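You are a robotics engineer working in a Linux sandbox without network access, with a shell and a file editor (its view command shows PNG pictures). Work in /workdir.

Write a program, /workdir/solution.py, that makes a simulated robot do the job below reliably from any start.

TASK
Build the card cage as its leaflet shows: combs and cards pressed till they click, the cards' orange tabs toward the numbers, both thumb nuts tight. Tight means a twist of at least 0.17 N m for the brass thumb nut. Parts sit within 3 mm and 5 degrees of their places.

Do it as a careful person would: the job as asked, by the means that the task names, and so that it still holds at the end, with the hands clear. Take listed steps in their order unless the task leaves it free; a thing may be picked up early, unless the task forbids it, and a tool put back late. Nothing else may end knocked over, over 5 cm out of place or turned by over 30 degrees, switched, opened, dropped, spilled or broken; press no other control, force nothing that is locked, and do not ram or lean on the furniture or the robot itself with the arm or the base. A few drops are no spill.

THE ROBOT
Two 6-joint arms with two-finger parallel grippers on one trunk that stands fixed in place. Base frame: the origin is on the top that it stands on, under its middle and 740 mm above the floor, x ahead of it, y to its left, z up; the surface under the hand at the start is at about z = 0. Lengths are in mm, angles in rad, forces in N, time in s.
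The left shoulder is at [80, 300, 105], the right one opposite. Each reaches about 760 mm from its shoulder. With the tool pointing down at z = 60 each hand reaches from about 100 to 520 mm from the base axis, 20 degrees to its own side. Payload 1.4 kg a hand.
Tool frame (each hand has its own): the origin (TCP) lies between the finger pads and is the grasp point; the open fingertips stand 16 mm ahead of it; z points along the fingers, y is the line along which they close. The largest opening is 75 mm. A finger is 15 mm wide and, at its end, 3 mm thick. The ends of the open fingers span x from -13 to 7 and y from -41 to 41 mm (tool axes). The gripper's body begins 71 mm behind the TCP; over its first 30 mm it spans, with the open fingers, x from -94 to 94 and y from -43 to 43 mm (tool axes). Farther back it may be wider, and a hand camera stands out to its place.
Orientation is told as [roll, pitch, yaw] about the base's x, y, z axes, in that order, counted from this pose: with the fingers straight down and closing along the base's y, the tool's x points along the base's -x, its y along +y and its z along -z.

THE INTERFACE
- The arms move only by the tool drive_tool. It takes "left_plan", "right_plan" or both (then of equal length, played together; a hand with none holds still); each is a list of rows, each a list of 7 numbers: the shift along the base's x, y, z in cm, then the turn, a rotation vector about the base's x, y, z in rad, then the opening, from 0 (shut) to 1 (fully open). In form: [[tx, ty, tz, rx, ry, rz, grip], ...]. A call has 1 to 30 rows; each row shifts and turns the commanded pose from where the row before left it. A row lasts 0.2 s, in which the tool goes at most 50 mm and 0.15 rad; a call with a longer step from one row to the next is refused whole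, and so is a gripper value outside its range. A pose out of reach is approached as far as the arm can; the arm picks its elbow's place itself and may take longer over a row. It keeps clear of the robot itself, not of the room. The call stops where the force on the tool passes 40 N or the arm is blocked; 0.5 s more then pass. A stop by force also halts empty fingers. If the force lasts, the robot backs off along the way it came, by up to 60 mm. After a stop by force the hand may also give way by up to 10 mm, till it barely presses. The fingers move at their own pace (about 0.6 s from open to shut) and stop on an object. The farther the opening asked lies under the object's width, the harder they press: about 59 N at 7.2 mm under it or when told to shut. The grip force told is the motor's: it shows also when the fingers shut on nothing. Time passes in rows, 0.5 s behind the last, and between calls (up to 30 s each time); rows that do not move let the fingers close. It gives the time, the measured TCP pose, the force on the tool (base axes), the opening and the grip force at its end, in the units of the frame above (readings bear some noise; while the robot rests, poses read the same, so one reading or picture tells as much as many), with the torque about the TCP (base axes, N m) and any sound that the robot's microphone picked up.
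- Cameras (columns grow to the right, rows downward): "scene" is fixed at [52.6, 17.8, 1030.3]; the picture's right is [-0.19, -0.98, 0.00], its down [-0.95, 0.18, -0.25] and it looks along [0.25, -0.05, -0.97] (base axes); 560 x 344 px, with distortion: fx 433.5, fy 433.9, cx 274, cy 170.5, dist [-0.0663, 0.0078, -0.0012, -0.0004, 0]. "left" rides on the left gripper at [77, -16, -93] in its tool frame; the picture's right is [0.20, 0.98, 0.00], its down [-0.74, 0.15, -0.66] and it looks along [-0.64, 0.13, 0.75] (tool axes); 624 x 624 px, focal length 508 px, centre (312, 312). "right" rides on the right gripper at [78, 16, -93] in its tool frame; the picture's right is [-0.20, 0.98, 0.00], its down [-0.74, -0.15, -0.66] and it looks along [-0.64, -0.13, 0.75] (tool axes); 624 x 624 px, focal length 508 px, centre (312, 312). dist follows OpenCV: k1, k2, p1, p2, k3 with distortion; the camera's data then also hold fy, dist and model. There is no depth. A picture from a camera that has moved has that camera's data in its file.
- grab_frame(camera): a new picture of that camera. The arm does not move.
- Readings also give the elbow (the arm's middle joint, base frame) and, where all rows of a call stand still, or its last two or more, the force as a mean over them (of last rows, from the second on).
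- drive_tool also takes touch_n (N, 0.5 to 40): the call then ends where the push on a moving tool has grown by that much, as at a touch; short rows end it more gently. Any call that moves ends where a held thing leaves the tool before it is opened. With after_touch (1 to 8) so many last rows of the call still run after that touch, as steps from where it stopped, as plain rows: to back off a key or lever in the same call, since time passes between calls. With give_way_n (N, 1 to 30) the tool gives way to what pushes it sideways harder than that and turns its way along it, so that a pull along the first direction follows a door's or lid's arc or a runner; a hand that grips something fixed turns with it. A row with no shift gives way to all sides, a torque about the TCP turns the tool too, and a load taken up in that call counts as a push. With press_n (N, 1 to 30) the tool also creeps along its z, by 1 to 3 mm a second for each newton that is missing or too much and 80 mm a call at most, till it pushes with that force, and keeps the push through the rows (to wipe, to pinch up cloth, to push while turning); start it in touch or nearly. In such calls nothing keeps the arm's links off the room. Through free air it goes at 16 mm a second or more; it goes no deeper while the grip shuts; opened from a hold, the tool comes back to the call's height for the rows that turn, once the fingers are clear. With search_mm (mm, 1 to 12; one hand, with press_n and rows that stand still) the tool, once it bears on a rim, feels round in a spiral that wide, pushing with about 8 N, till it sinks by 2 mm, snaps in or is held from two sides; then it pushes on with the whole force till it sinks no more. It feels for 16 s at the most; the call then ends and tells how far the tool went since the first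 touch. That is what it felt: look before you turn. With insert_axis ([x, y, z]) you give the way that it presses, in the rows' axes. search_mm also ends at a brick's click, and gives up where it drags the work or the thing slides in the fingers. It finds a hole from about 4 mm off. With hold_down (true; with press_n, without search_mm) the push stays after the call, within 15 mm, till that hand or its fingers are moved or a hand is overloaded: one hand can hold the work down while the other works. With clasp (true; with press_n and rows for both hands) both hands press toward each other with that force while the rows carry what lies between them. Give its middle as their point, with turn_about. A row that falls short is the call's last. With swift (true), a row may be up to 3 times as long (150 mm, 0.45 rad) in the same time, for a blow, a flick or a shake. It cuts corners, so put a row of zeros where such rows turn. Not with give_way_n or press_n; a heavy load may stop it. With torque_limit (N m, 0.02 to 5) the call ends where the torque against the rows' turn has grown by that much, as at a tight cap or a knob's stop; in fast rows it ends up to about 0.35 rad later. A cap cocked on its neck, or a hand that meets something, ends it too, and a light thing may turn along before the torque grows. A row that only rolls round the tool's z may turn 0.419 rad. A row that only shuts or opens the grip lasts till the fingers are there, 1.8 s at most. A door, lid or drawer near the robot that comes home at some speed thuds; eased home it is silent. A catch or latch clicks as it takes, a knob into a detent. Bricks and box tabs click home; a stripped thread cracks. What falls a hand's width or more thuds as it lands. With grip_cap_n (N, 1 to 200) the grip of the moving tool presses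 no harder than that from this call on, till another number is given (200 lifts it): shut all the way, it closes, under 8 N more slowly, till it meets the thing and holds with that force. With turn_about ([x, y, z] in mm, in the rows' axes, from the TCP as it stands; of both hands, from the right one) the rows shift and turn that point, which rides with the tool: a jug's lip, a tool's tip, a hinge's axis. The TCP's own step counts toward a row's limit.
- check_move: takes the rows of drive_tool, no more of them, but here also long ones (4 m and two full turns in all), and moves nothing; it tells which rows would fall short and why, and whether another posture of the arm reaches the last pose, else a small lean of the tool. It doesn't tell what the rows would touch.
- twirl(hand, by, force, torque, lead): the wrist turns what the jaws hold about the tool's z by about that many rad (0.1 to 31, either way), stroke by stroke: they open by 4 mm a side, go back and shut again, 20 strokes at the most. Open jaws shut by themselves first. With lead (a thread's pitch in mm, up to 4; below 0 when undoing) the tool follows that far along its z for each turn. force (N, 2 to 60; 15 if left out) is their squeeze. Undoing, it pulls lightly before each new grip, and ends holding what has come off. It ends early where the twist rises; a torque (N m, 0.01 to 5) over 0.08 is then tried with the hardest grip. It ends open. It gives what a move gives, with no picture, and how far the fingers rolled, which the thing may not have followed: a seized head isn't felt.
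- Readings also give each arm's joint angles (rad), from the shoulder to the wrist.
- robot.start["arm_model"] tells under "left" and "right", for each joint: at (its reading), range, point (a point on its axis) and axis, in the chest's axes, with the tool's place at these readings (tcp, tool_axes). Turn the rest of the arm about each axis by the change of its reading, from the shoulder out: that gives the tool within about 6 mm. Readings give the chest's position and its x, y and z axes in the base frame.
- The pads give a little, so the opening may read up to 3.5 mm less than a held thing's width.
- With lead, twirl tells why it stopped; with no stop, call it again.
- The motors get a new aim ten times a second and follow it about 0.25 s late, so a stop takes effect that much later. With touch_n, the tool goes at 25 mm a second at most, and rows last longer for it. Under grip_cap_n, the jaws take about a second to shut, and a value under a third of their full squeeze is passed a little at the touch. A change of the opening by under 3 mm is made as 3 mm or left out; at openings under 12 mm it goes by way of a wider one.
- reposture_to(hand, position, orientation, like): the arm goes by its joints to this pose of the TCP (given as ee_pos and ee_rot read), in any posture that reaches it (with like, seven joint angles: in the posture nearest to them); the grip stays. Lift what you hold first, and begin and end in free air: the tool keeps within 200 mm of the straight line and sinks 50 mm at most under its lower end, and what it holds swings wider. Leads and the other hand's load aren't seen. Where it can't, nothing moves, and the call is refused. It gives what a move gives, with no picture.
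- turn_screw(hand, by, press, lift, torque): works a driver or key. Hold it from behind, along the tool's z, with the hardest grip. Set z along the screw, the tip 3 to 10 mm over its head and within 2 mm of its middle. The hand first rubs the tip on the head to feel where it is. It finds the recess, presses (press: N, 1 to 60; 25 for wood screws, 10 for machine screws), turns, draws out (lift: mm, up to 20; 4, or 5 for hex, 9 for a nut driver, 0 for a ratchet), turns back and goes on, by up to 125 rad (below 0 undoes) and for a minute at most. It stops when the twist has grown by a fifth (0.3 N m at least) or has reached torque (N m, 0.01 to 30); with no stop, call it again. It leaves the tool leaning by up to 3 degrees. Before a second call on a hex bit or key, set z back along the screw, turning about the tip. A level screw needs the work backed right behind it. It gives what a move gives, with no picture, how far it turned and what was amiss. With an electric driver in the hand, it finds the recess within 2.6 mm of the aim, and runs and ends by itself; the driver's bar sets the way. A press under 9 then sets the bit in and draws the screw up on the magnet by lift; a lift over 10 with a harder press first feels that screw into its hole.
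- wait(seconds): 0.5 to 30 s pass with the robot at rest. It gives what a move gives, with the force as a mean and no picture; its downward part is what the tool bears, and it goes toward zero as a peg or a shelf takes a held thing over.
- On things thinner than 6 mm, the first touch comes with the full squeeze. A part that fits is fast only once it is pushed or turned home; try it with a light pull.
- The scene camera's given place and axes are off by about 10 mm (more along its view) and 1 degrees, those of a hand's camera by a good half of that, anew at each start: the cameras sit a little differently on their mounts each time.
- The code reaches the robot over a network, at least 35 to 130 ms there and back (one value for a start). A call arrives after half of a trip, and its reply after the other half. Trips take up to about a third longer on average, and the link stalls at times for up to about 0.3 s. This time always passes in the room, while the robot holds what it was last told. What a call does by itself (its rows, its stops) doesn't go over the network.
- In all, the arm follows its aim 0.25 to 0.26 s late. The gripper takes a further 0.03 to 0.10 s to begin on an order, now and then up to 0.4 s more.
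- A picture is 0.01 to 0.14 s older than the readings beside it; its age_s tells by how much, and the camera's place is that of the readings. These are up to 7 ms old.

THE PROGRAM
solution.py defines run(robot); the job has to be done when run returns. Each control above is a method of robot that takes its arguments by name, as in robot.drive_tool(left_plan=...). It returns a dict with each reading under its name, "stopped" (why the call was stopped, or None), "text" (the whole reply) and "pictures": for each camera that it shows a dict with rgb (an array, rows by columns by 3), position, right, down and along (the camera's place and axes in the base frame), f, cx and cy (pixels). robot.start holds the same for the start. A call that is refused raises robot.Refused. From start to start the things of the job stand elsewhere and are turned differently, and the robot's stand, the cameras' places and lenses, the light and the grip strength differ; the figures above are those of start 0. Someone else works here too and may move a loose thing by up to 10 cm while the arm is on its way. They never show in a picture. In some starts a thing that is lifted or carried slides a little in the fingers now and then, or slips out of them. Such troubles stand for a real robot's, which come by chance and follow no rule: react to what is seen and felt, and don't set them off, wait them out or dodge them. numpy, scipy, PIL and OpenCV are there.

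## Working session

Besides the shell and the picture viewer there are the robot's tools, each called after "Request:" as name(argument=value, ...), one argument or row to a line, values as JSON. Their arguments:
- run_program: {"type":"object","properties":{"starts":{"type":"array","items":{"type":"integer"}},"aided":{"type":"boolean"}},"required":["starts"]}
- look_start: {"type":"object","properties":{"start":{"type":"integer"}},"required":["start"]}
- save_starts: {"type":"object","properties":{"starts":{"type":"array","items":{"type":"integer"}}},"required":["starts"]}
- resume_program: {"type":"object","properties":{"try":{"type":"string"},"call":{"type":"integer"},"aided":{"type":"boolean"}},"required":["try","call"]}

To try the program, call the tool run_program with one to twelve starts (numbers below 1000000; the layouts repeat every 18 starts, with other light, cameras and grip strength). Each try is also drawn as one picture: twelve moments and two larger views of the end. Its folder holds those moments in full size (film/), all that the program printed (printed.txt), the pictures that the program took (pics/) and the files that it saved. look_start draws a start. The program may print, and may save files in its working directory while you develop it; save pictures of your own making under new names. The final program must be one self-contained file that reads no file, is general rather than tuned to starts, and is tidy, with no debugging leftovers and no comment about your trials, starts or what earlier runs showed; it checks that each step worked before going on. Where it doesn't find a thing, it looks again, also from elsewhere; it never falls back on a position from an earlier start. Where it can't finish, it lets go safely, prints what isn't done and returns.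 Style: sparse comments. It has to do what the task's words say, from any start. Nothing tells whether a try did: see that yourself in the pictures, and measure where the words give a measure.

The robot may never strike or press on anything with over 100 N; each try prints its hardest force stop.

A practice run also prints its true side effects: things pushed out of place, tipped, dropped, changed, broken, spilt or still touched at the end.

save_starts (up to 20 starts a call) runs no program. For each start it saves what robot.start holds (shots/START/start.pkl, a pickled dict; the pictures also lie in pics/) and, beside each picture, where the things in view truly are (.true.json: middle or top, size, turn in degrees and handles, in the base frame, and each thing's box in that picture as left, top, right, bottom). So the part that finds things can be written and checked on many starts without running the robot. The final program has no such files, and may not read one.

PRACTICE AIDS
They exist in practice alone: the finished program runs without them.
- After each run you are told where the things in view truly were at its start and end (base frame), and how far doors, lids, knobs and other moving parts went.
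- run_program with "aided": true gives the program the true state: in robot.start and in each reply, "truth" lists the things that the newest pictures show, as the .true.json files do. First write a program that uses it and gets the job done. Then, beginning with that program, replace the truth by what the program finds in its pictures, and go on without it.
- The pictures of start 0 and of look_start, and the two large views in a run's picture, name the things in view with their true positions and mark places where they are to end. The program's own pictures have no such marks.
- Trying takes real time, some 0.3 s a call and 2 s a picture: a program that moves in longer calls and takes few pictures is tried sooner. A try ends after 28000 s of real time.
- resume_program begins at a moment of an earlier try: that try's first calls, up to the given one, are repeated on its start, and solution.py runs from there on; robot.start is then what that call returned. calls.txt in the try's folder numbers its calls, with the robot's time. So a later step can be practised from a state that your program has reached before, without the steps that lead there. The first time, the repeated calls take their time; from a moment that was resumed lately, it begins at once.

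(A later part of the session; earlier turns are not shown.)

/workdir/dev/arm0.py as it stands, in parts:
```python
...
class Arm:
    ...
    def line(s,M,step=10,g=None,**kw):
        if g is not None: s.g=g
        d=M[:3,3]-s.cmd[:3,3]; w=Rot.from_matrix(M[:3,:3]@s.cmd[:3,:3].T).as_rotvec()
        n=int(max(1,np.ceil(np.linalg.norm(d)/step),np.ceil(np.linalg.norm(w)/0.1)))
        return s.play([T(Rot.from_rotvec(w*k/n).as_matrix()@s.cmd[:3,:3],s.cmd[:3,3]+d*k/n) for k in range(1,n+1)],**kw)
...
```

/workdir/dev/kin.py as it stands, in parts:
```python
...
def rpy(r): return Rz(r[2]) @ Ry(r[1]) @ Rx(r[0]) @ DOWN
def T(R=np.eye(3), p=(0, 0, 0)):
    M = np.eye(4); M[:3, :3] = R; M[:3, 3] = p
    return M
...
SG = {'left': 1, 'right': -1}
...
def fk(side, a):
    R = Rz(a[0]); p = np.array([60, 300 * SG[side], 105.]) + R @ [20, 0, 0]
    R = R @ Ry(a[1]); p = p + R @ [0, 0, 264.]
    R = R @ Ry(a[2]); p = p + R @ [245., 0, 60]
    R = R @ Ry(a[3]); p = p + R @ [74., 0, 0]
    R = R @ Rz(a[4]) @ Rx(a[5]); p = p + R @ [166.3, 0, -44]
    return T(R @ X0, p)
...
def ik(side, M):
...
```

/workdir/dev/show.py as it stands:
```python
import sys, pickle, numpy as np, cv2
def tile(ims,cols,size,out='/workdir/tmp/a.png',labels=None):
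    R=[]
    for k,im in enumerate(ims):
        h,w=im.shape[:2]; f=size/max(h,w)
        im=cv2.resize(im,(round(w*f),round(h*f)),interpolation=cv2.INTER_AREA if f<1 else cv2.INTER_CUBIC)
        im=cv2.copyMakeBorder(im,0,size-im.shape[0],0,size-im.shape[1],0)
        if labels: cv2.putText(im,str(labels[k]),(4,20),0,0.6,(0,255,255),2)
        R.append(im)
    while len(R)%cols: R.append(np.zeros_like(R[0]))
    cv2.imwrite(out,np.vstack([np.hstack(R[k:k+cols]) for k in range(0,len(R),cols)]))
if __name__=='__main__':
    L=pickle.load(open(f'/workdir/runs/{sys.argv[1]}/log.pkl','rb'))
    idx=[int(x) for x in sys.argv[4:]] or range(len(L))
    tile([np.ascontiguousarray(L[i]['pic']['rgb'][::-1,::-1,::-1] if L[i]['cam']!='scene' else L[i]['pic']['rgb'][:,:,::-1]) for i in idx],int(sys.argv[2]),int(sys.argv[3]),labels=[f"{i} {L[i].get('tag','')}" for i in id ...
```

```bash
cd /workdir; python3 -c "import matplotlib; print(matplotlib.__version__)"; cat > dev/plot.py <<'E'
import numpy as np, cv2
COL=[(200,0,0),(0,0,220),(0,150,0),(200,0,200),(0,160,200),(100,100,100),(0,0,0)]
def plot(series,w=300,h=300,title='',xl=None,yl=None,lines=True):
    im=np.full((h,w,3),255,np.uint8)
    X=np.concatenate([np.asarray(s[0],float) for s in series]); Y=np.concatenate([np.asarray(s[1],float) for s in series])
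    xl=xl or (X.min(),X.max()+1e-9); yl=yl or (Y.min(),Y.max()+1e-9)
    f=lambda x,y:(int(8+(x-xl[0])/(xl[1]-xl[0])*(w-16)),int(h-8-(y-yl[0])/(yl[1]-yl[0])*(h-16)))
    cv2.line(im,f(xl[0],0),f(xl[1],0),(200,200,200)); cv2.line(im,f(0,yl[0]),f(0,yl[1]),(200,200,200))
    for k,s in enumerate(series):
        c=s[2] if len(s)>2 else COL[k%7]
        P=[f(x,y) for x,y in zip(s[0],s[1])]
        for p in P: cv2.circle(im,p,2 if len(P)<500 else 0,c,-1)
        if lines:
            for p,q in zip(P,P[1:]): cv2.line(im,p,q,c)
    cv2.putText(im,f'{title} x[{xl[0]:.3g},{xl[1]:.3g}] y[{yl[0]:.3g},{yl[1]:.3g}]',(3,12),0,.38,(0,0,0)); cv2.rectangle(im,(0,0),(w-1,h-1),(0,0,0))
    return im
def grid(ims,cols,out='/workdir/tmp/a.png'):
    ims=list(ims)
    while len(ims)%cols: ims.append(np.zeros_like(ims[0]))
    cv2.imwrite(out,np.vstack([np.hstack(ims[k:k+cols]) for k in range(0,len(ims),cols)]))
E
cd dev; python3 -c "
import pickle,numpy as np
from plot import *
np.set_printoptions(precision=1,suppress=True,linewidth=200)
ims=[]
for st in (0,1):
  L=pickle.load(open(f'../runs/006_start{st}/log.pkl','rb'))
  for side in ('right','left'):
    S=[e for e in L if e[0]==side and e[1]=='stair']
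    c=np.array([e[2] for e in S])*1e3; m=np.array([e[3] for e in S])*1e3
    for j in range(6): ims.append(plot([(c[:,j],m[:,j]),([-20,20],[-20,20])],title=f'{st}{side[0]} J{j+1}',xl=(-22,22),yl=(-22,22)))
    for e in L:
        if e[0]==side and e[1] in('big','rest','slow') and st==0: print(e[1],e[2]*1e3,(e[3]-e[2])*1e3,e[5],e[6])
grid(ims,6)
"
```

```text
big [ 30.  30. -30.  30.  30.  30.] [-2.2 -4.5  5.1 -6.9 -1.5 -6.3] 36.1 [-2.4, -0.9, -1.6]
rest [ 30.  30. -30.  30.  30.  30.] [-2.3 -4.1  4.7 -6.8 -1.5 -6.3] 37.5 [-2.0, -1.1, -0.9]
rest [ 30.  30. -30.  30.  30.  30.] [-2.1 -3.6  4.1 -6.7 -1.5 -6.1] 38.9 [-0.4, -0.8, -0.5]
big [0. 0. 0. 0. 0. 0.] [3.7 1.2 3.3 0.7 0.1 6.8] 39.7 [1.8, -0.4, 0.7]
rest [0. 0. 0. 0. 0. 0.] [2.1 1.  3.5 0.6 0.4 5.3] 41.1 [1.3, 1.1, 0.5]
rest [0. 0. 0. 0. 0. 0.] [1.  1.2 2.5 0.8 2.5 4.2] 42.4 [-0.5, -1.3, -1.1]
big [-30. -30.  30. -30. -30. -30.] [2.5 5.4 1.2 0.2 3.  6.8] 43.2 [1.0, 0.7, 0.9]
rest [-30. -30.  30. -30. -30. -30.] [2.2 5.3 1.3 0.2 3.1 6.5] 44.5 [0.7, 0.2, 0.5]
rest [-30. -30.  30. -30. -30. -30.] [2.2 5.3 1.3 0.2 3.1 6.5] 45.9 [0.9, 0.2, 0.4]
big [0. 0. 0. 0. 0. 0.] [  0.9  -4.6   9.9 -12.2  -5.2  -4.4] 46.7 [-1.9, -1.2, -1.4]
rest [0. 0. 0. 0. 0. 0.] [ 1.3 -1.7  6.  -9.2 -4.9 -2.9] 48.1 [-1.2, -0.6, 0.0]
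rest [0. 0. 0. 0. 0. 0.] [ 1.3 -1.7  6.  -9.2 -4.9 -2.9] 49.4 [-1.2, -0.3, -0.3]
slow [ 30.  30. -30.  30.  30.  30.] [-0.  -6.3  5.2 -5.8 -6.3 -4.2] 51.2 [-1.0, -0.2, -0.1]
rest [ 30.  30. -30.  30.  30.  30.] [-0.1 -6.   4.8 -5.7 -6.2 -4.3] 52.5 [0.1, -0.8, -0.8]
slow [0. 0. 0. 0. 0. 0.] [-0.9  7.5 -8.2 10.6  8.8  6.6] 54.3 [1.9, 0.8, 0.8]
rest [0. 0. 0. 0. 0. 0.] [-1.1  7.  -7.6 10.5  8.9  6.3] 55.6 [1.7, 0.2, 0.1]
slow [-30. -30.  30. -30. -30. -30.] [ 1.3  6.3 -4.9 10.4  7.3  3. ] 57.4 [0.7, 0.3, 0.0]
rest [-30. -30.  30. -30. -30. -30.] [ 1.   6.2 -5.2 10.8  7.3  2.7] 58.7 [0.7, 0.8, -0.4]
slow [0. 0. 0. 0. 0. 0.] [-1.7  1.4 -2.  -2.7 -3.2 -3.8] 60.5 [-1.1, -0.7, -1.2]
rest [0. 0. 0. 0. 0. 0.] [-1.7  1.4 -2.4 -2.3 -3.2 -3.8] 61.8 [-1.6, -0.7, -1.2]
big [ 30.  30. -30.  30.  30.  30.] [ 2.3 -0.8 -0.7 -2.8 -8.8  0.4] 171.1 [1.4, -0.5, 1.0]
rest [ 30.  30. -30.  30.  30.  30.] [ 2.5 -1.3 -0.1 -2.9 -8.9  0.6] 172.5 [0.3, -0.7, 0.2]
rest [ 30.  30. -30.  30.  30.  30.] [ 1.5 -0.8 -0.7 -2.3 -6.8 -0.4] 173.8 [0.3, -0.4, 1.1]
big [0. 0. 0. 0. 0. 0.] [ 5.2  3.6 -1.2  4.2  1.3  4.7] 174.6 [0.1, 0.6, -0.2]
rest [0. 0. 0. 0. 0. 0.] [4.4 2.  0.3 2.5 2.6 6. ] 175.9 [-0.1, 0.2, 0.2]
rest [0. 0. 0. 0. 0. 0.] [4.4 2.  0.3 2.5 2.6 6. ] 177.3 [-0.2, 0.0, -0.1]
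big [-30. -30.  30. -30. -30. -30.] [ 2.6  2.2  2.9 -2.6  1.1  9.6] 178.1 [2.1, -0.2, 0.0]
rest [-30. -30.  30. -30. -30. -30.] [ 2.9  2.1  3.  -2.6  1.   9.8] 179.4 [1.1, -0.4, 0.6]
rest [-30. -30.  30. -30. -30. -30.] [ 2.8  1.7  3.5 -2.7  1.   9.8] 180.8 [1.5, -0.3, 0.4]
big [0. 0. 0. 0. 0. 0.] [ 3.5  3.  -1.4 -5.  -8.5  0.6] 181.6 [0.7, -0.3, 1.0]
rest [0. 0. 0. 0. 0. 0.] [ 3.7  3.  -0.3 -5.6 -6.6  0.8] 183.0 [-0.7, 0.4, -0.8]
rest [0. 0. 0. 0. 0. 0.] [ 3.7  3.1 -0.7 -5.2 -6.6  0.8] 184.4 [-0.6, 0.1, -0.1]
slow [ 30.  30. -30.  30.  30.  30.] [-1.1 -7.5  7.4 -8.5 -6.4 -6.7] 186.1 [0.9, -1.0, 0.1]
rest [ 30.  30. -30.  30.  30.  30.] [-0.7 -6.6  7.  -7.2 -7.  -6.4] 187.5 [-0.1, -0.4, 0.0]
slow [0. 0. 0. 0. 0. 0.] [ 2.9 -0.8  2.4  2.6  0.5  6.5] 189.2 [0.4, -0.3, 0.0]
rest [0. 0. 0. 0. 0. 0.] [ 2.9 -0.8  2.   3.   0.5  6.5] 190.6 [0.8, 0.0, 0.2]
slow [-30. -30.  30. -30. -30. -30.] [3.2 0.4 0.4 5.5 3.4 8. ] 192.3 [0.6, -0.1, -0.6]
rest [-30. -30.  30. -30. -30. -30.] [2.8 0.2 0.7 5.5 3.5 7.6] 193.7 [0.5, 1.0, 0.3]
slow [0. 0. 0. 0. 0. 0.] [ 0.4 -8.4  7.4 -9.  -6.  -2. ] 195.4 [-0.4, -0.8, 0.2]
rest [0. 0. 0. 0. 0. 0.] [ 0.4 -8.4  7.8 -9.4 -6.  -2. ] 196.8 [-1.0, 0.2, 0.2]Traceback (most recent call last):
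  File "<string>", line 1, in <module>
    import matplotlib; print(matplotlib.__version__)
    ^^^^^^^^^^^^^^^^^
ModuleNotFoundError: No module named 'matplotlib'
```

View /workdir/tmp/a.png

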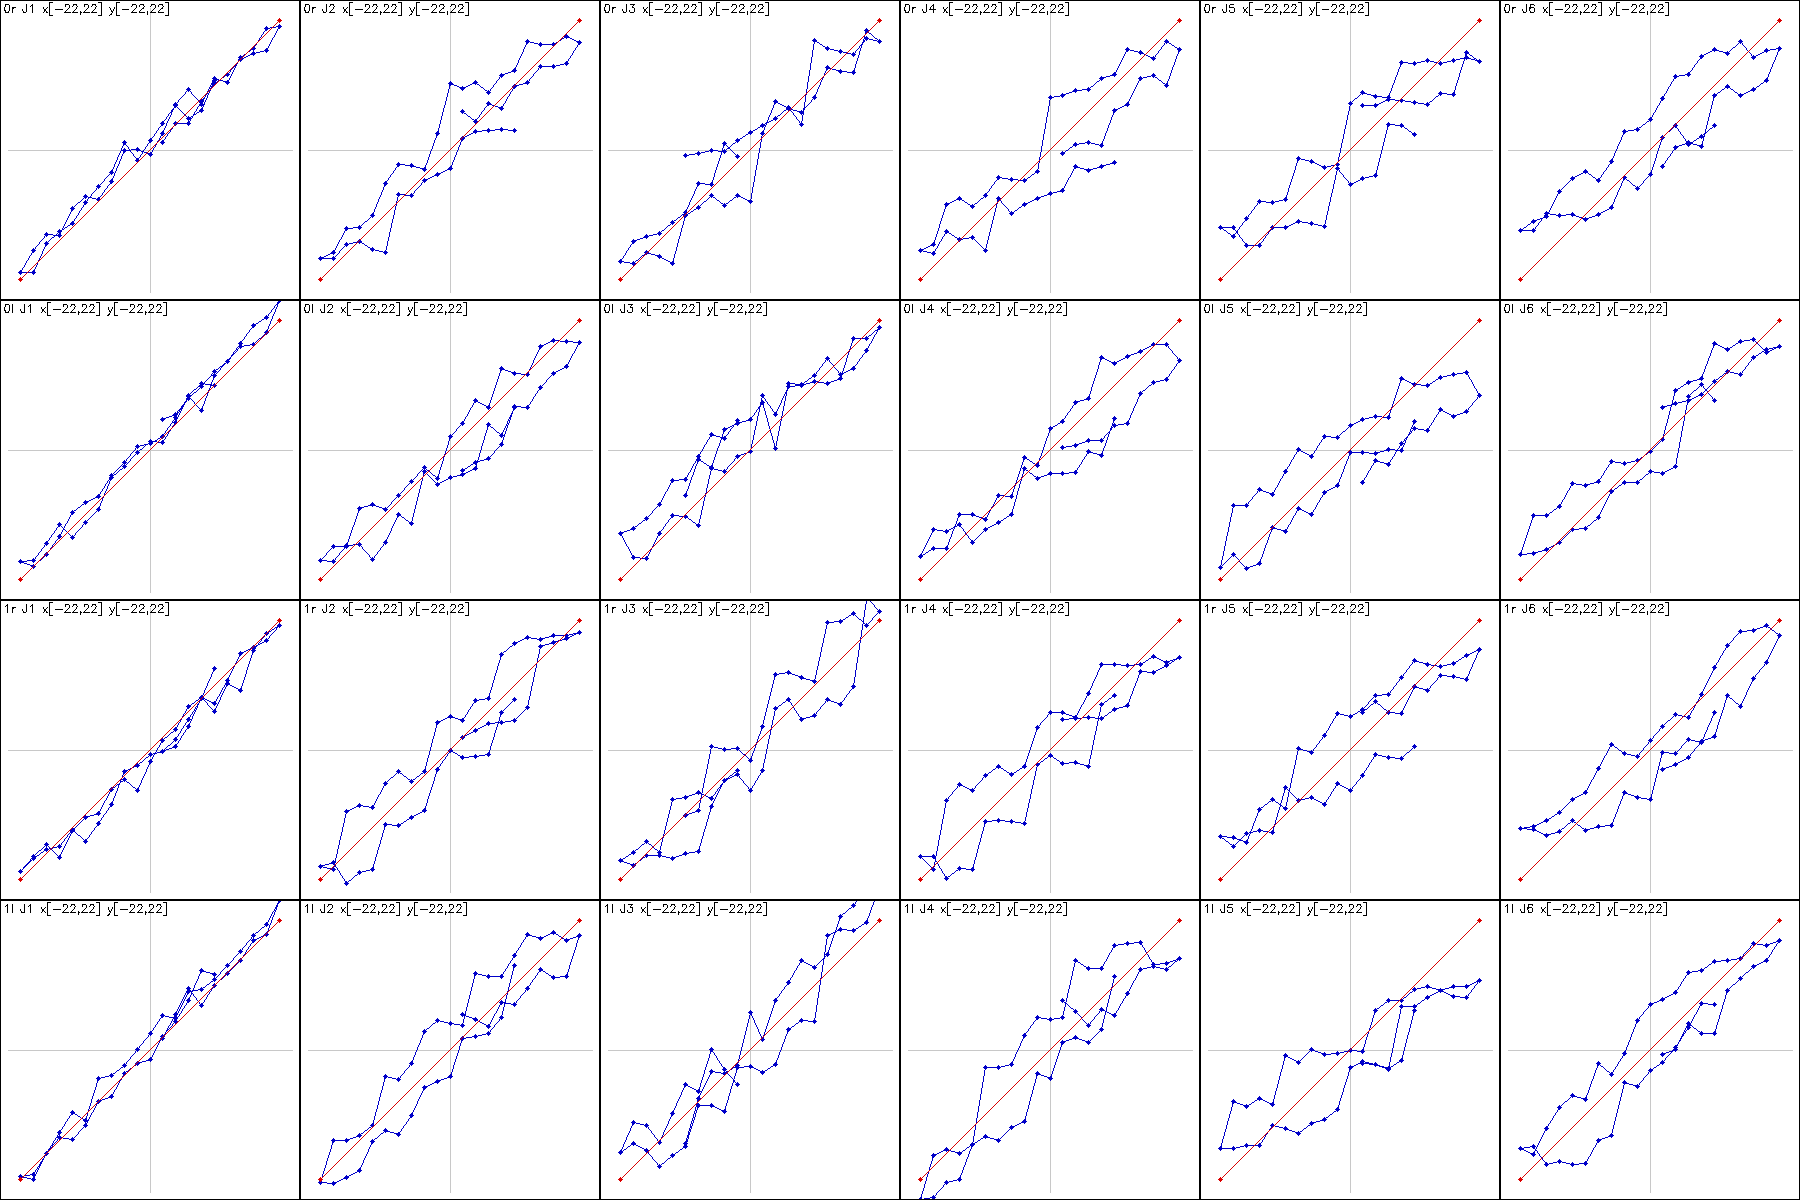

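```bash
cd /workdir/dev; python3 -c "
import pickle,numpy as np
exec(open('kin.py').read())
from plot import *
np.set_printoptions(precision=2,suppress=True,linewidth=200)
ims=[]
for st in (0,1):
  L=pickle.load(open(f'../runs/006_start{st}/log.pkl','rb'))
  for side in ('right','left'):
    s=SG[side]; q0=ik(side,T(rpy([0,-.2,0]),[370,210*s,135]))[0]
    for tag in ('stair','rand','rand3'):
        S=[e for e in L if e[0]==side and e[1]==tag]
        c=np.array([fk(side,q0+e[2])[:3,3] for e in S]); m=np.array([fk(side,q0+e[3])[:3,3] for e in S])
        E=m-c; print(st,side,tag,'mean',E.mean(0),'sd',E.std(0),'lag corr',[round(np.corrcoef(E[1:,k],E[:-1,k])[0,1],2) for k in range(3)],'joint vs pose',(np.array([e[3]-e[4] for e in S])*1e3).std(0))
        if tag=='stair':
            for k in range(3): ims.append(plot([(np.arange(len(E)),E[:,k])],title=f'{st}{side[0]} {\"xyz\"[k]}',yl=(-3,3)))
        if tag=='rand':
            for k in range(3): ims.append(plot([(c[1:,k]-m[:-1,k],E[1:,k])],title=f'rand {\"xyz\"[k]}',yl=(-3,3),lines=False))
grid(ims,6)
"
```

```text
0 right stair mean [ 0.1   0.35 -0.39] sd [0.81 0.96 0.55] lag corr [np.float64(0.81), np.float64(0.89), np.float64(0.79)] joint vs pose [0.89 0.81 1.1  1.07 1.02 1.  ]
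0 right rand mean [ 0.13 -0.11 -0.53] sd [1.04 0.82 0.9 ] lag corr [np.float64(0.1), np.float64(-0.18), np.float64(-0.34)] joint vs pose [0.62 0.84 1.2  1.04 0.8  1.11]
0 right rand3 mean [-0.24  0.23 -0.5 ] sd [0.84 0.84 0.78] lag corr [np.float64(-0.1), np.float64(-0.14), np.float64(-0.08)] joint vs pose [0.76 0.91 1.18 1.11 0.93 0.97]
0 left stair mean [-0.26  0.26 -0.2 ] sd [0.44 1.01 0.58] lag corr [np.float64(0.52), np.float64(0.9), np.float64(0.72)] joint vs pose [0.78 1.12 1.11 1.16 0.78 0.94]
0 left rand mean [-0.22  0.31 -0.65] sd [1.02 0.86 0.88] lag corr [np.float64(-0.0), np.float64(0.17), np.float64(-0.18)] joint vs pose [0.6  0.83 1.31 1.14 1.01 0.89]
0 left rand3 mean [-0.31  0.01 -0.61] sd [0.83 0.71 0.94] lag corr [np.float64(-0.32), np.float64(-0.12), np.float64(-0.23)] joint vs pose [0.85 0.89 1.12 1.01 0.85 0.98]
1 right stair mean [ 0.13 -0.28 -0.06] sd [0.72 0.91 0.54] lag corr [np.float64(0.81), np.float64(0.86), np.float64(0.72)] joint vs pose [0.7  1.11 1.3  1.12 0.81 0.88]
1 right rand mean [ 0.16 -0.27  0.14] sd [0.82 0.81 0.84] lag corr [np.float64(0.14), np.float64(0.15), np.float64(-0.37)] joint vs pose [0.72 0.81 1.22 1.13 0.81 0.88]
1 right rand3 mean [-0.15 -0.   -0.17] sd [0.84 0.9  0.68] lag corr [np.float64(-0.14), np.float64(-0.22), np.float64(-0.1)] joint vs pose [0.77 0.91 1.25 1.08 0.8  0.96]
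1 left stair mean [-0.13 -0.01 -0.35] sd [0.41 1.13 0.61] lag corr [np.float64(0.56), np.float64(0.91), np.float64(0.7)] joint vs pose [0.62 0.91 1.22 0.98 0.9  0.98]
1 left rand mean [-0.08  0.09 -0.33] sd [1.   0.74 0.94] lag corr [np.float64(0.07), np.float64(-0.01), np.float64(-0.23)] joint vs pose [0.75 0.86 0.98 0.83 1.04 0.9 ]
1 left rand3 mean [ 0.07  0.15 -0.45] sd [0.84 0.81 0.79] lag corr [np.float64(-0.4), np.float64(0.21), np.float64(-0.31)] joint vs pose [0.8  1.02 1.24 1.11 0.92 0.92]
```

View /workdir/tmp/a.png

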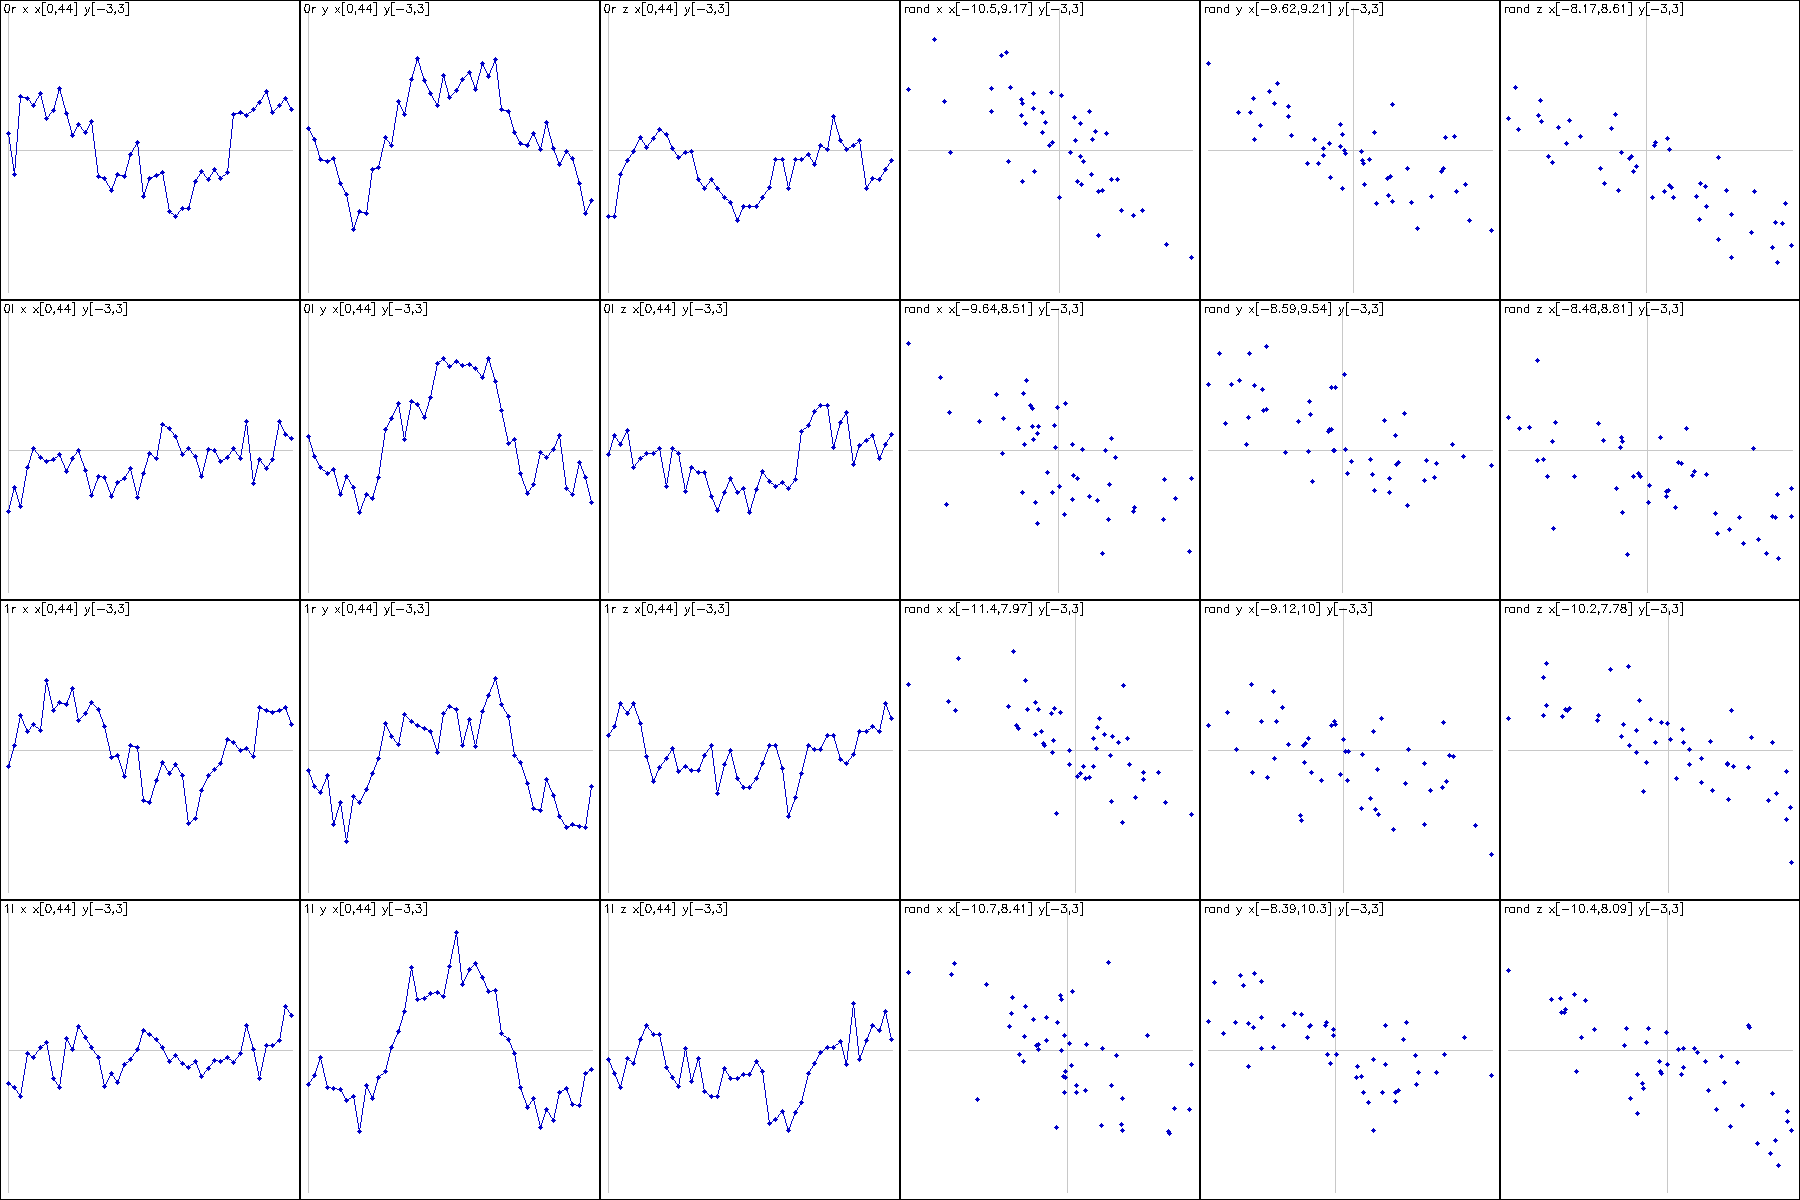

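```bash
cd /workdir
python3 -c "
import pickle
L=pickle.load(open('runs/005_start5/log.pkl','rb'))
for i,e in enumerate(L): print(i,e['side'],e['cam'],e['tag'],e['M'][:3,3].round(),e.get('other',e['M'])[:3,3].round())
"; python3 dev/show.py 005_start5 4 470
```

```text
0 right right other [ 300. -102.  199.] [300.  60. 139.]
1 right right other [ 300. -102.  199.] [300.  61. 140.]
2 right right other [ 300. -102.  199.] [301.  60. 140.]
3 right right other [ 300. -102.  199.] [300.  60. 140.]
4 right right other [ 300. -102.  199.] [299. 101. 120.]
5 right right other [ 300. -102.  199.] [300. 100. 121.]
```

View /workdir/tmp/a.png

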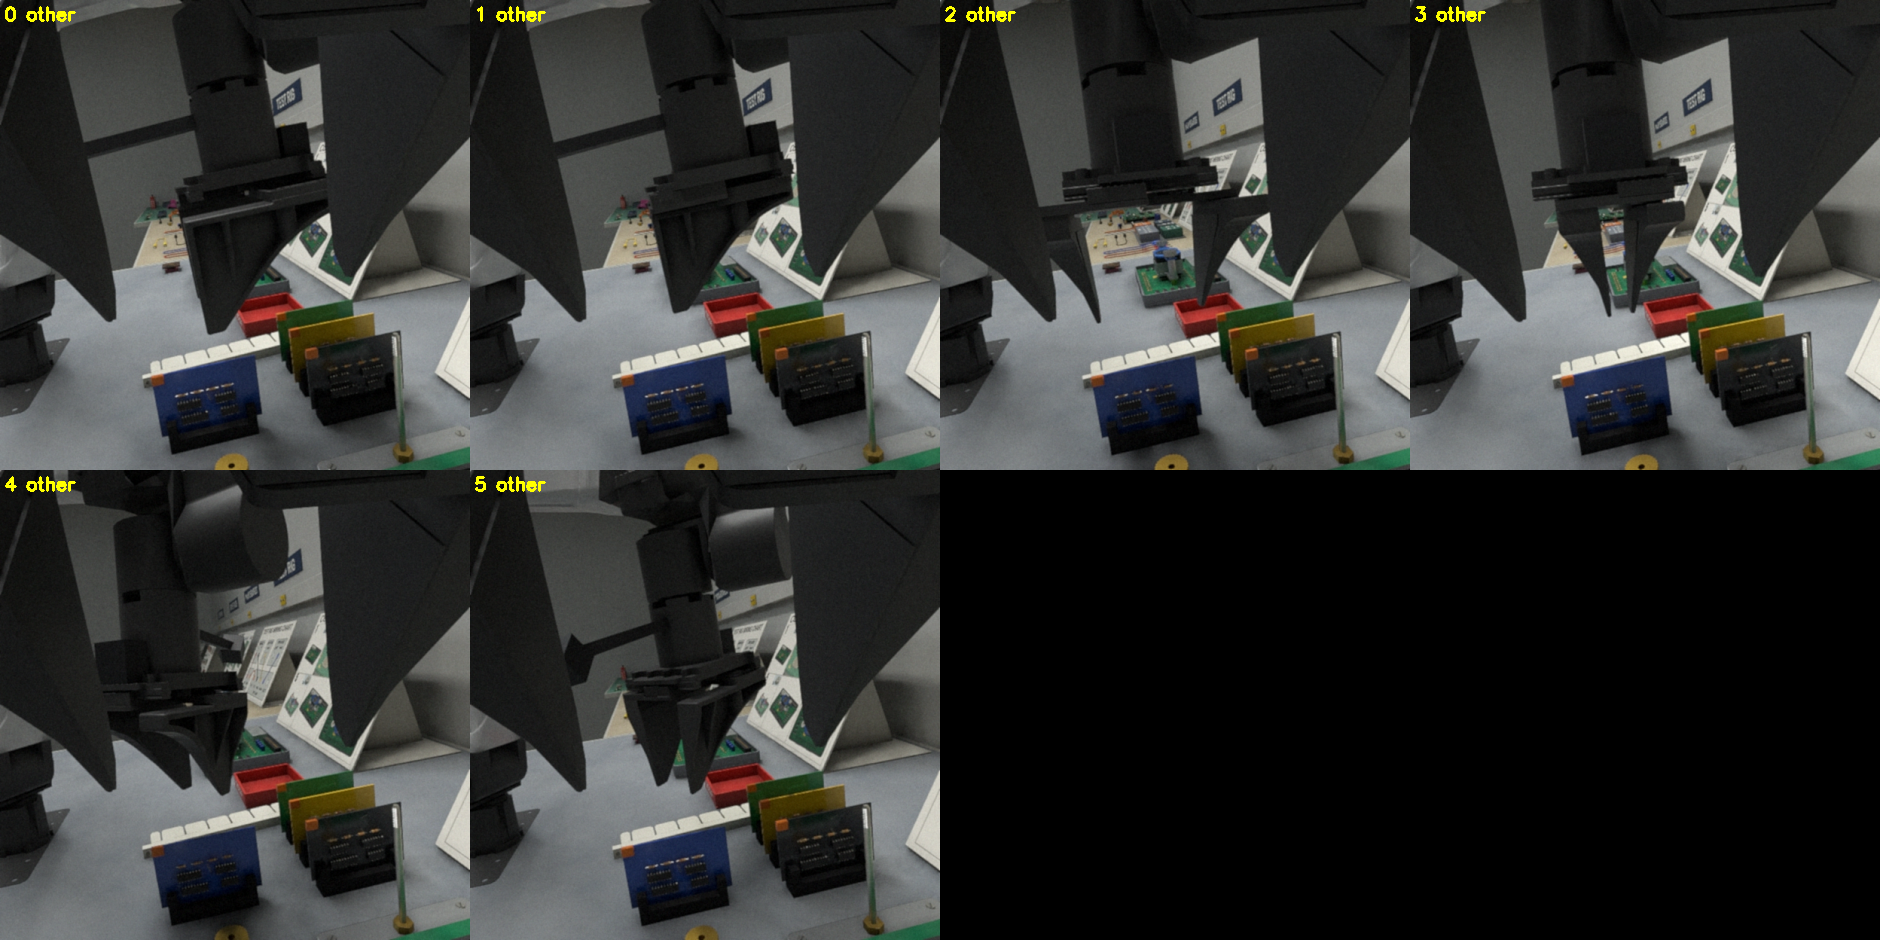

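```bash
mkdir -p /workdir/lib; cd /workdir; cat > lib/a_base.py <<'E'
"""Builds the card cage: two combs, seven cards, two pillars, the bar and two thumb nuts."""
import itertools

import cv2
import numpy as np
from scipy.optimize import linear_sum_assignment
from scipy.spatial import ConvexHull
from scipy.spatial.transform import Rotation

PI = np.pi
UP = np.array([0., 0., 1.])
RNG = np.random.default_rng(1)


class Trouble(Exception):
    """A step did not work out."""


# ---------------------------------------------------------------- geometry

def Rx(a):
    c, s = np.cos(a), np.sin(a)
    return np.array([[1, 0, 0], [0, c, -s], [0, s, c]])


def Ry(a):
    c, s = np.cos(a), np.sin(a)
    return np.array([[c, 0, s], [0, 1, 0], [-s, 0, c]])


def Rz(a):
    c, s = np.cos(a), np.sin(a)
    return np.array([[c, -s, 0], [s, c, 0], [0, 0, 1]])


def T(R=np.eye(3), p=(0, 0, 0)):
    M = np.eye(4)
    M[:3, :3], M[:3, 3] = R, p
    return M


def inv(M):
    return T(M[:3, :3].T, -M[:3, :3].T @ M[:3, 3])


def at(M, X):
    return np.asarray(X, float) @ M[:3, :3].T + M[:3, 3]


def moved(M, d):
    return T(M[:3, :3], M[:3, 3] + d)


def rotv(w):
    return Rotation.from_rotvec(w).as_matrix()


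def nudge(M, d):
    """M shifted by d[:3] and turned about its own origin by d[3:]."""
    return T(rotv(d[3:]) @ M[:3, :3], M[:3, 3] + d[:3])


def gap(A, B):
    """The nudge that takes B to A."""
    return np.r_[A[:3, 3] - B[:3, 3], Rotation.from_matrix(A[:3, :3] @ B[:3, :3].T).as_rotvec()]


def norm(v):
    return np.linalg.norm(v, axis=-1)


def unit(v):
    return v / (norm(v)[..., None] + 1e-12)


def ramp(x, a, b):
    return np.clip((x - a) / (b - a), 0, 1)


def spread(mm, rad):
    return np.diag(np.r_[np.ones(3) * mm, np.ones(3) * rad] ** 2)


# ---------------------------------------------------------------- kinematics

SIGN = {'left': 1, 'right': -1}
DOWN = np.diag([-1., 1, -1])
FLANGE, TCP = Ry(PI / 2), np.array([166.3, 0, -44])
LOW = np.array([-2.5, -1.535, -1.535, -1.535, -1.535, -2.059])
HIGH = np.array([2.5, 2.059, 1.483, 1.535, 1.535, 2.059])


def chain(side, q):
    """The places of shoulder, elbow, forearm root and both wrist joints, and the tool's pose."""
    R = Rz(q[0])
    shoulder = np.array([60, 300 * SIGN[side], 105.]) + 20 * R[:, 0]
    R = R @ Ry(q[1])
    elbow = shoulder + 264 * R[:, 2]
    R = R @ Ry(q[2])
    root = elbow + R @ [40, 0, 60]
    wrist = root + 205 * R[:, 0]
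    R = R @ Ry(q[3])
    swivel = wrist + 74 * R[:, 0]
    R = R @ Rz(q[4]) @ Rx(q[5])
    return np.array([shoulder, elbow, root, wrist, swivel]), T(R @ FLANGE, swivel + R @ TCP)


def fk(side, q):
    return chain(side, q)[1]


def ik(side, M):
    """Joint angles for a tool pose; NaN where it is out of reach."""
    R = M[:3, :3] @ FLANGE.T
    w = M[:3, 3] - R @ TCP - [60, 300 * SIGN[side], 105.]
    q1 = np.arctan2(w[1], w[0])
    Q = Rz(-q1) @ R
    pitch = np.arctan2(-Q[2, 0], Q[0, 0])
    r, z = np.hypot(w[0], w[1]) - 20 - 74 * np.cos(pitch), w[2] + 74 * np.sin(pitch)
    upper, fore, d = 264., np.hypot(245, 60), np.hypot(r, z)
    if not 60 < d < upper + fore - 5:
        return np.full(6, np.nan)
    q2 = np.arctan2(r, z) - np.arccos((upper ** 2 + d ** 2 - fore ** 2) / (2 * upper * d))
    q3 = PI / 2 + np.arctan2(60, 245) - np.arccos((upper ** 2 + fore ** 2 - d ** 2) / (2 * upper * fore))
    return np.array([q1, q2, q3, pitch - q2 - q3, np.arcsin(np.clip(Q[1, 0], -1, 1)), np.arctan2(-Q[1, 2], Q[1, 1])])


def leeway(q):
    """How far joint angles stay from their limits."""
    return -1. if np.isnan(q).any() else min(np.min(q - LOW), np.min(HIGH - q))

E
cd dev; python3 -c "
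import pickle
exec(open('../lib/a_base.py').read())
np.set_printoptions(precision=2,suppress=True,linewidth=200)
L=pickle.load(open('../runs/004_start5/log.pkl','rb'))
def camT(p): return T(Rotation.from_matrix(np.array([p['right'],p['down'],p['along']]).T).as_matrix(),p['position'])
print(L[20]['pic']['right'],L[20]['pic']['position'],L[20]['o']['right_joint angles'],L[20]['o']['right_ee_pos'])
for side in SIGN:
    S=[e for e in L if e['side']==side]
    E=np.array([gap(fk(side,e['a']),e['M']) for e in S]); print(E.mean(0)*[1,1,1,1e3,1e3,1e3],E.std(0)*[1,1,1,1e3,1e3,1e3])
    for name,f in (('M',lambda e:e['M']),('fk',lambda e:fk(side,e['a'])),('mix',lambda e:T(fk(side,e['a'])[:3,:3],e['M'][:3,3]))):
        C=[inv(f(e))@camT(e['pic']) for e in S]; E=np.array([gap(c,C[0]) for c in C]); print(name,E.std(0)*[1,1,1,1e3,1e3,1e3])
    print(np.abs(ik(side,fk(side,S[9]['a']))-S[9]['a']).max())
"
```

```text
[0.3  0.96 0.01] [199.1 -40.9 194.7] [0.808, 0.18, 0.0, 1.581, 1.22, 1.862, 0.883] [299.2, -71.6, 132.9]
[-0.   -0.09 -0.02 -0.05 -0.14 -0.27] [0.25 0.24 0.32 0.83 0.9  0.92]
M [0.53 0.27 0.26 0.7  0.61 0.52]
fk [0.6  0.35 0.37 0.73 0.88 0.79]
mix [0.53 0.28 0.24 0.73 0.88 0.79]
4.440892098500626e-16
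[-0.04  0.02 -0.01 -0.01 -0.01  0.03] [0.21 0.22 0.24 0.89 1.08 1.08]
M [0.25 0.26 0.21 0.77 0.72 0.63]
fk [0.28 0.31 0.21 0.75 0.96 0.81]
mix [0.24 0.26 0.22 0.75 0.96 0.81]
4.440892098500626e-16
```

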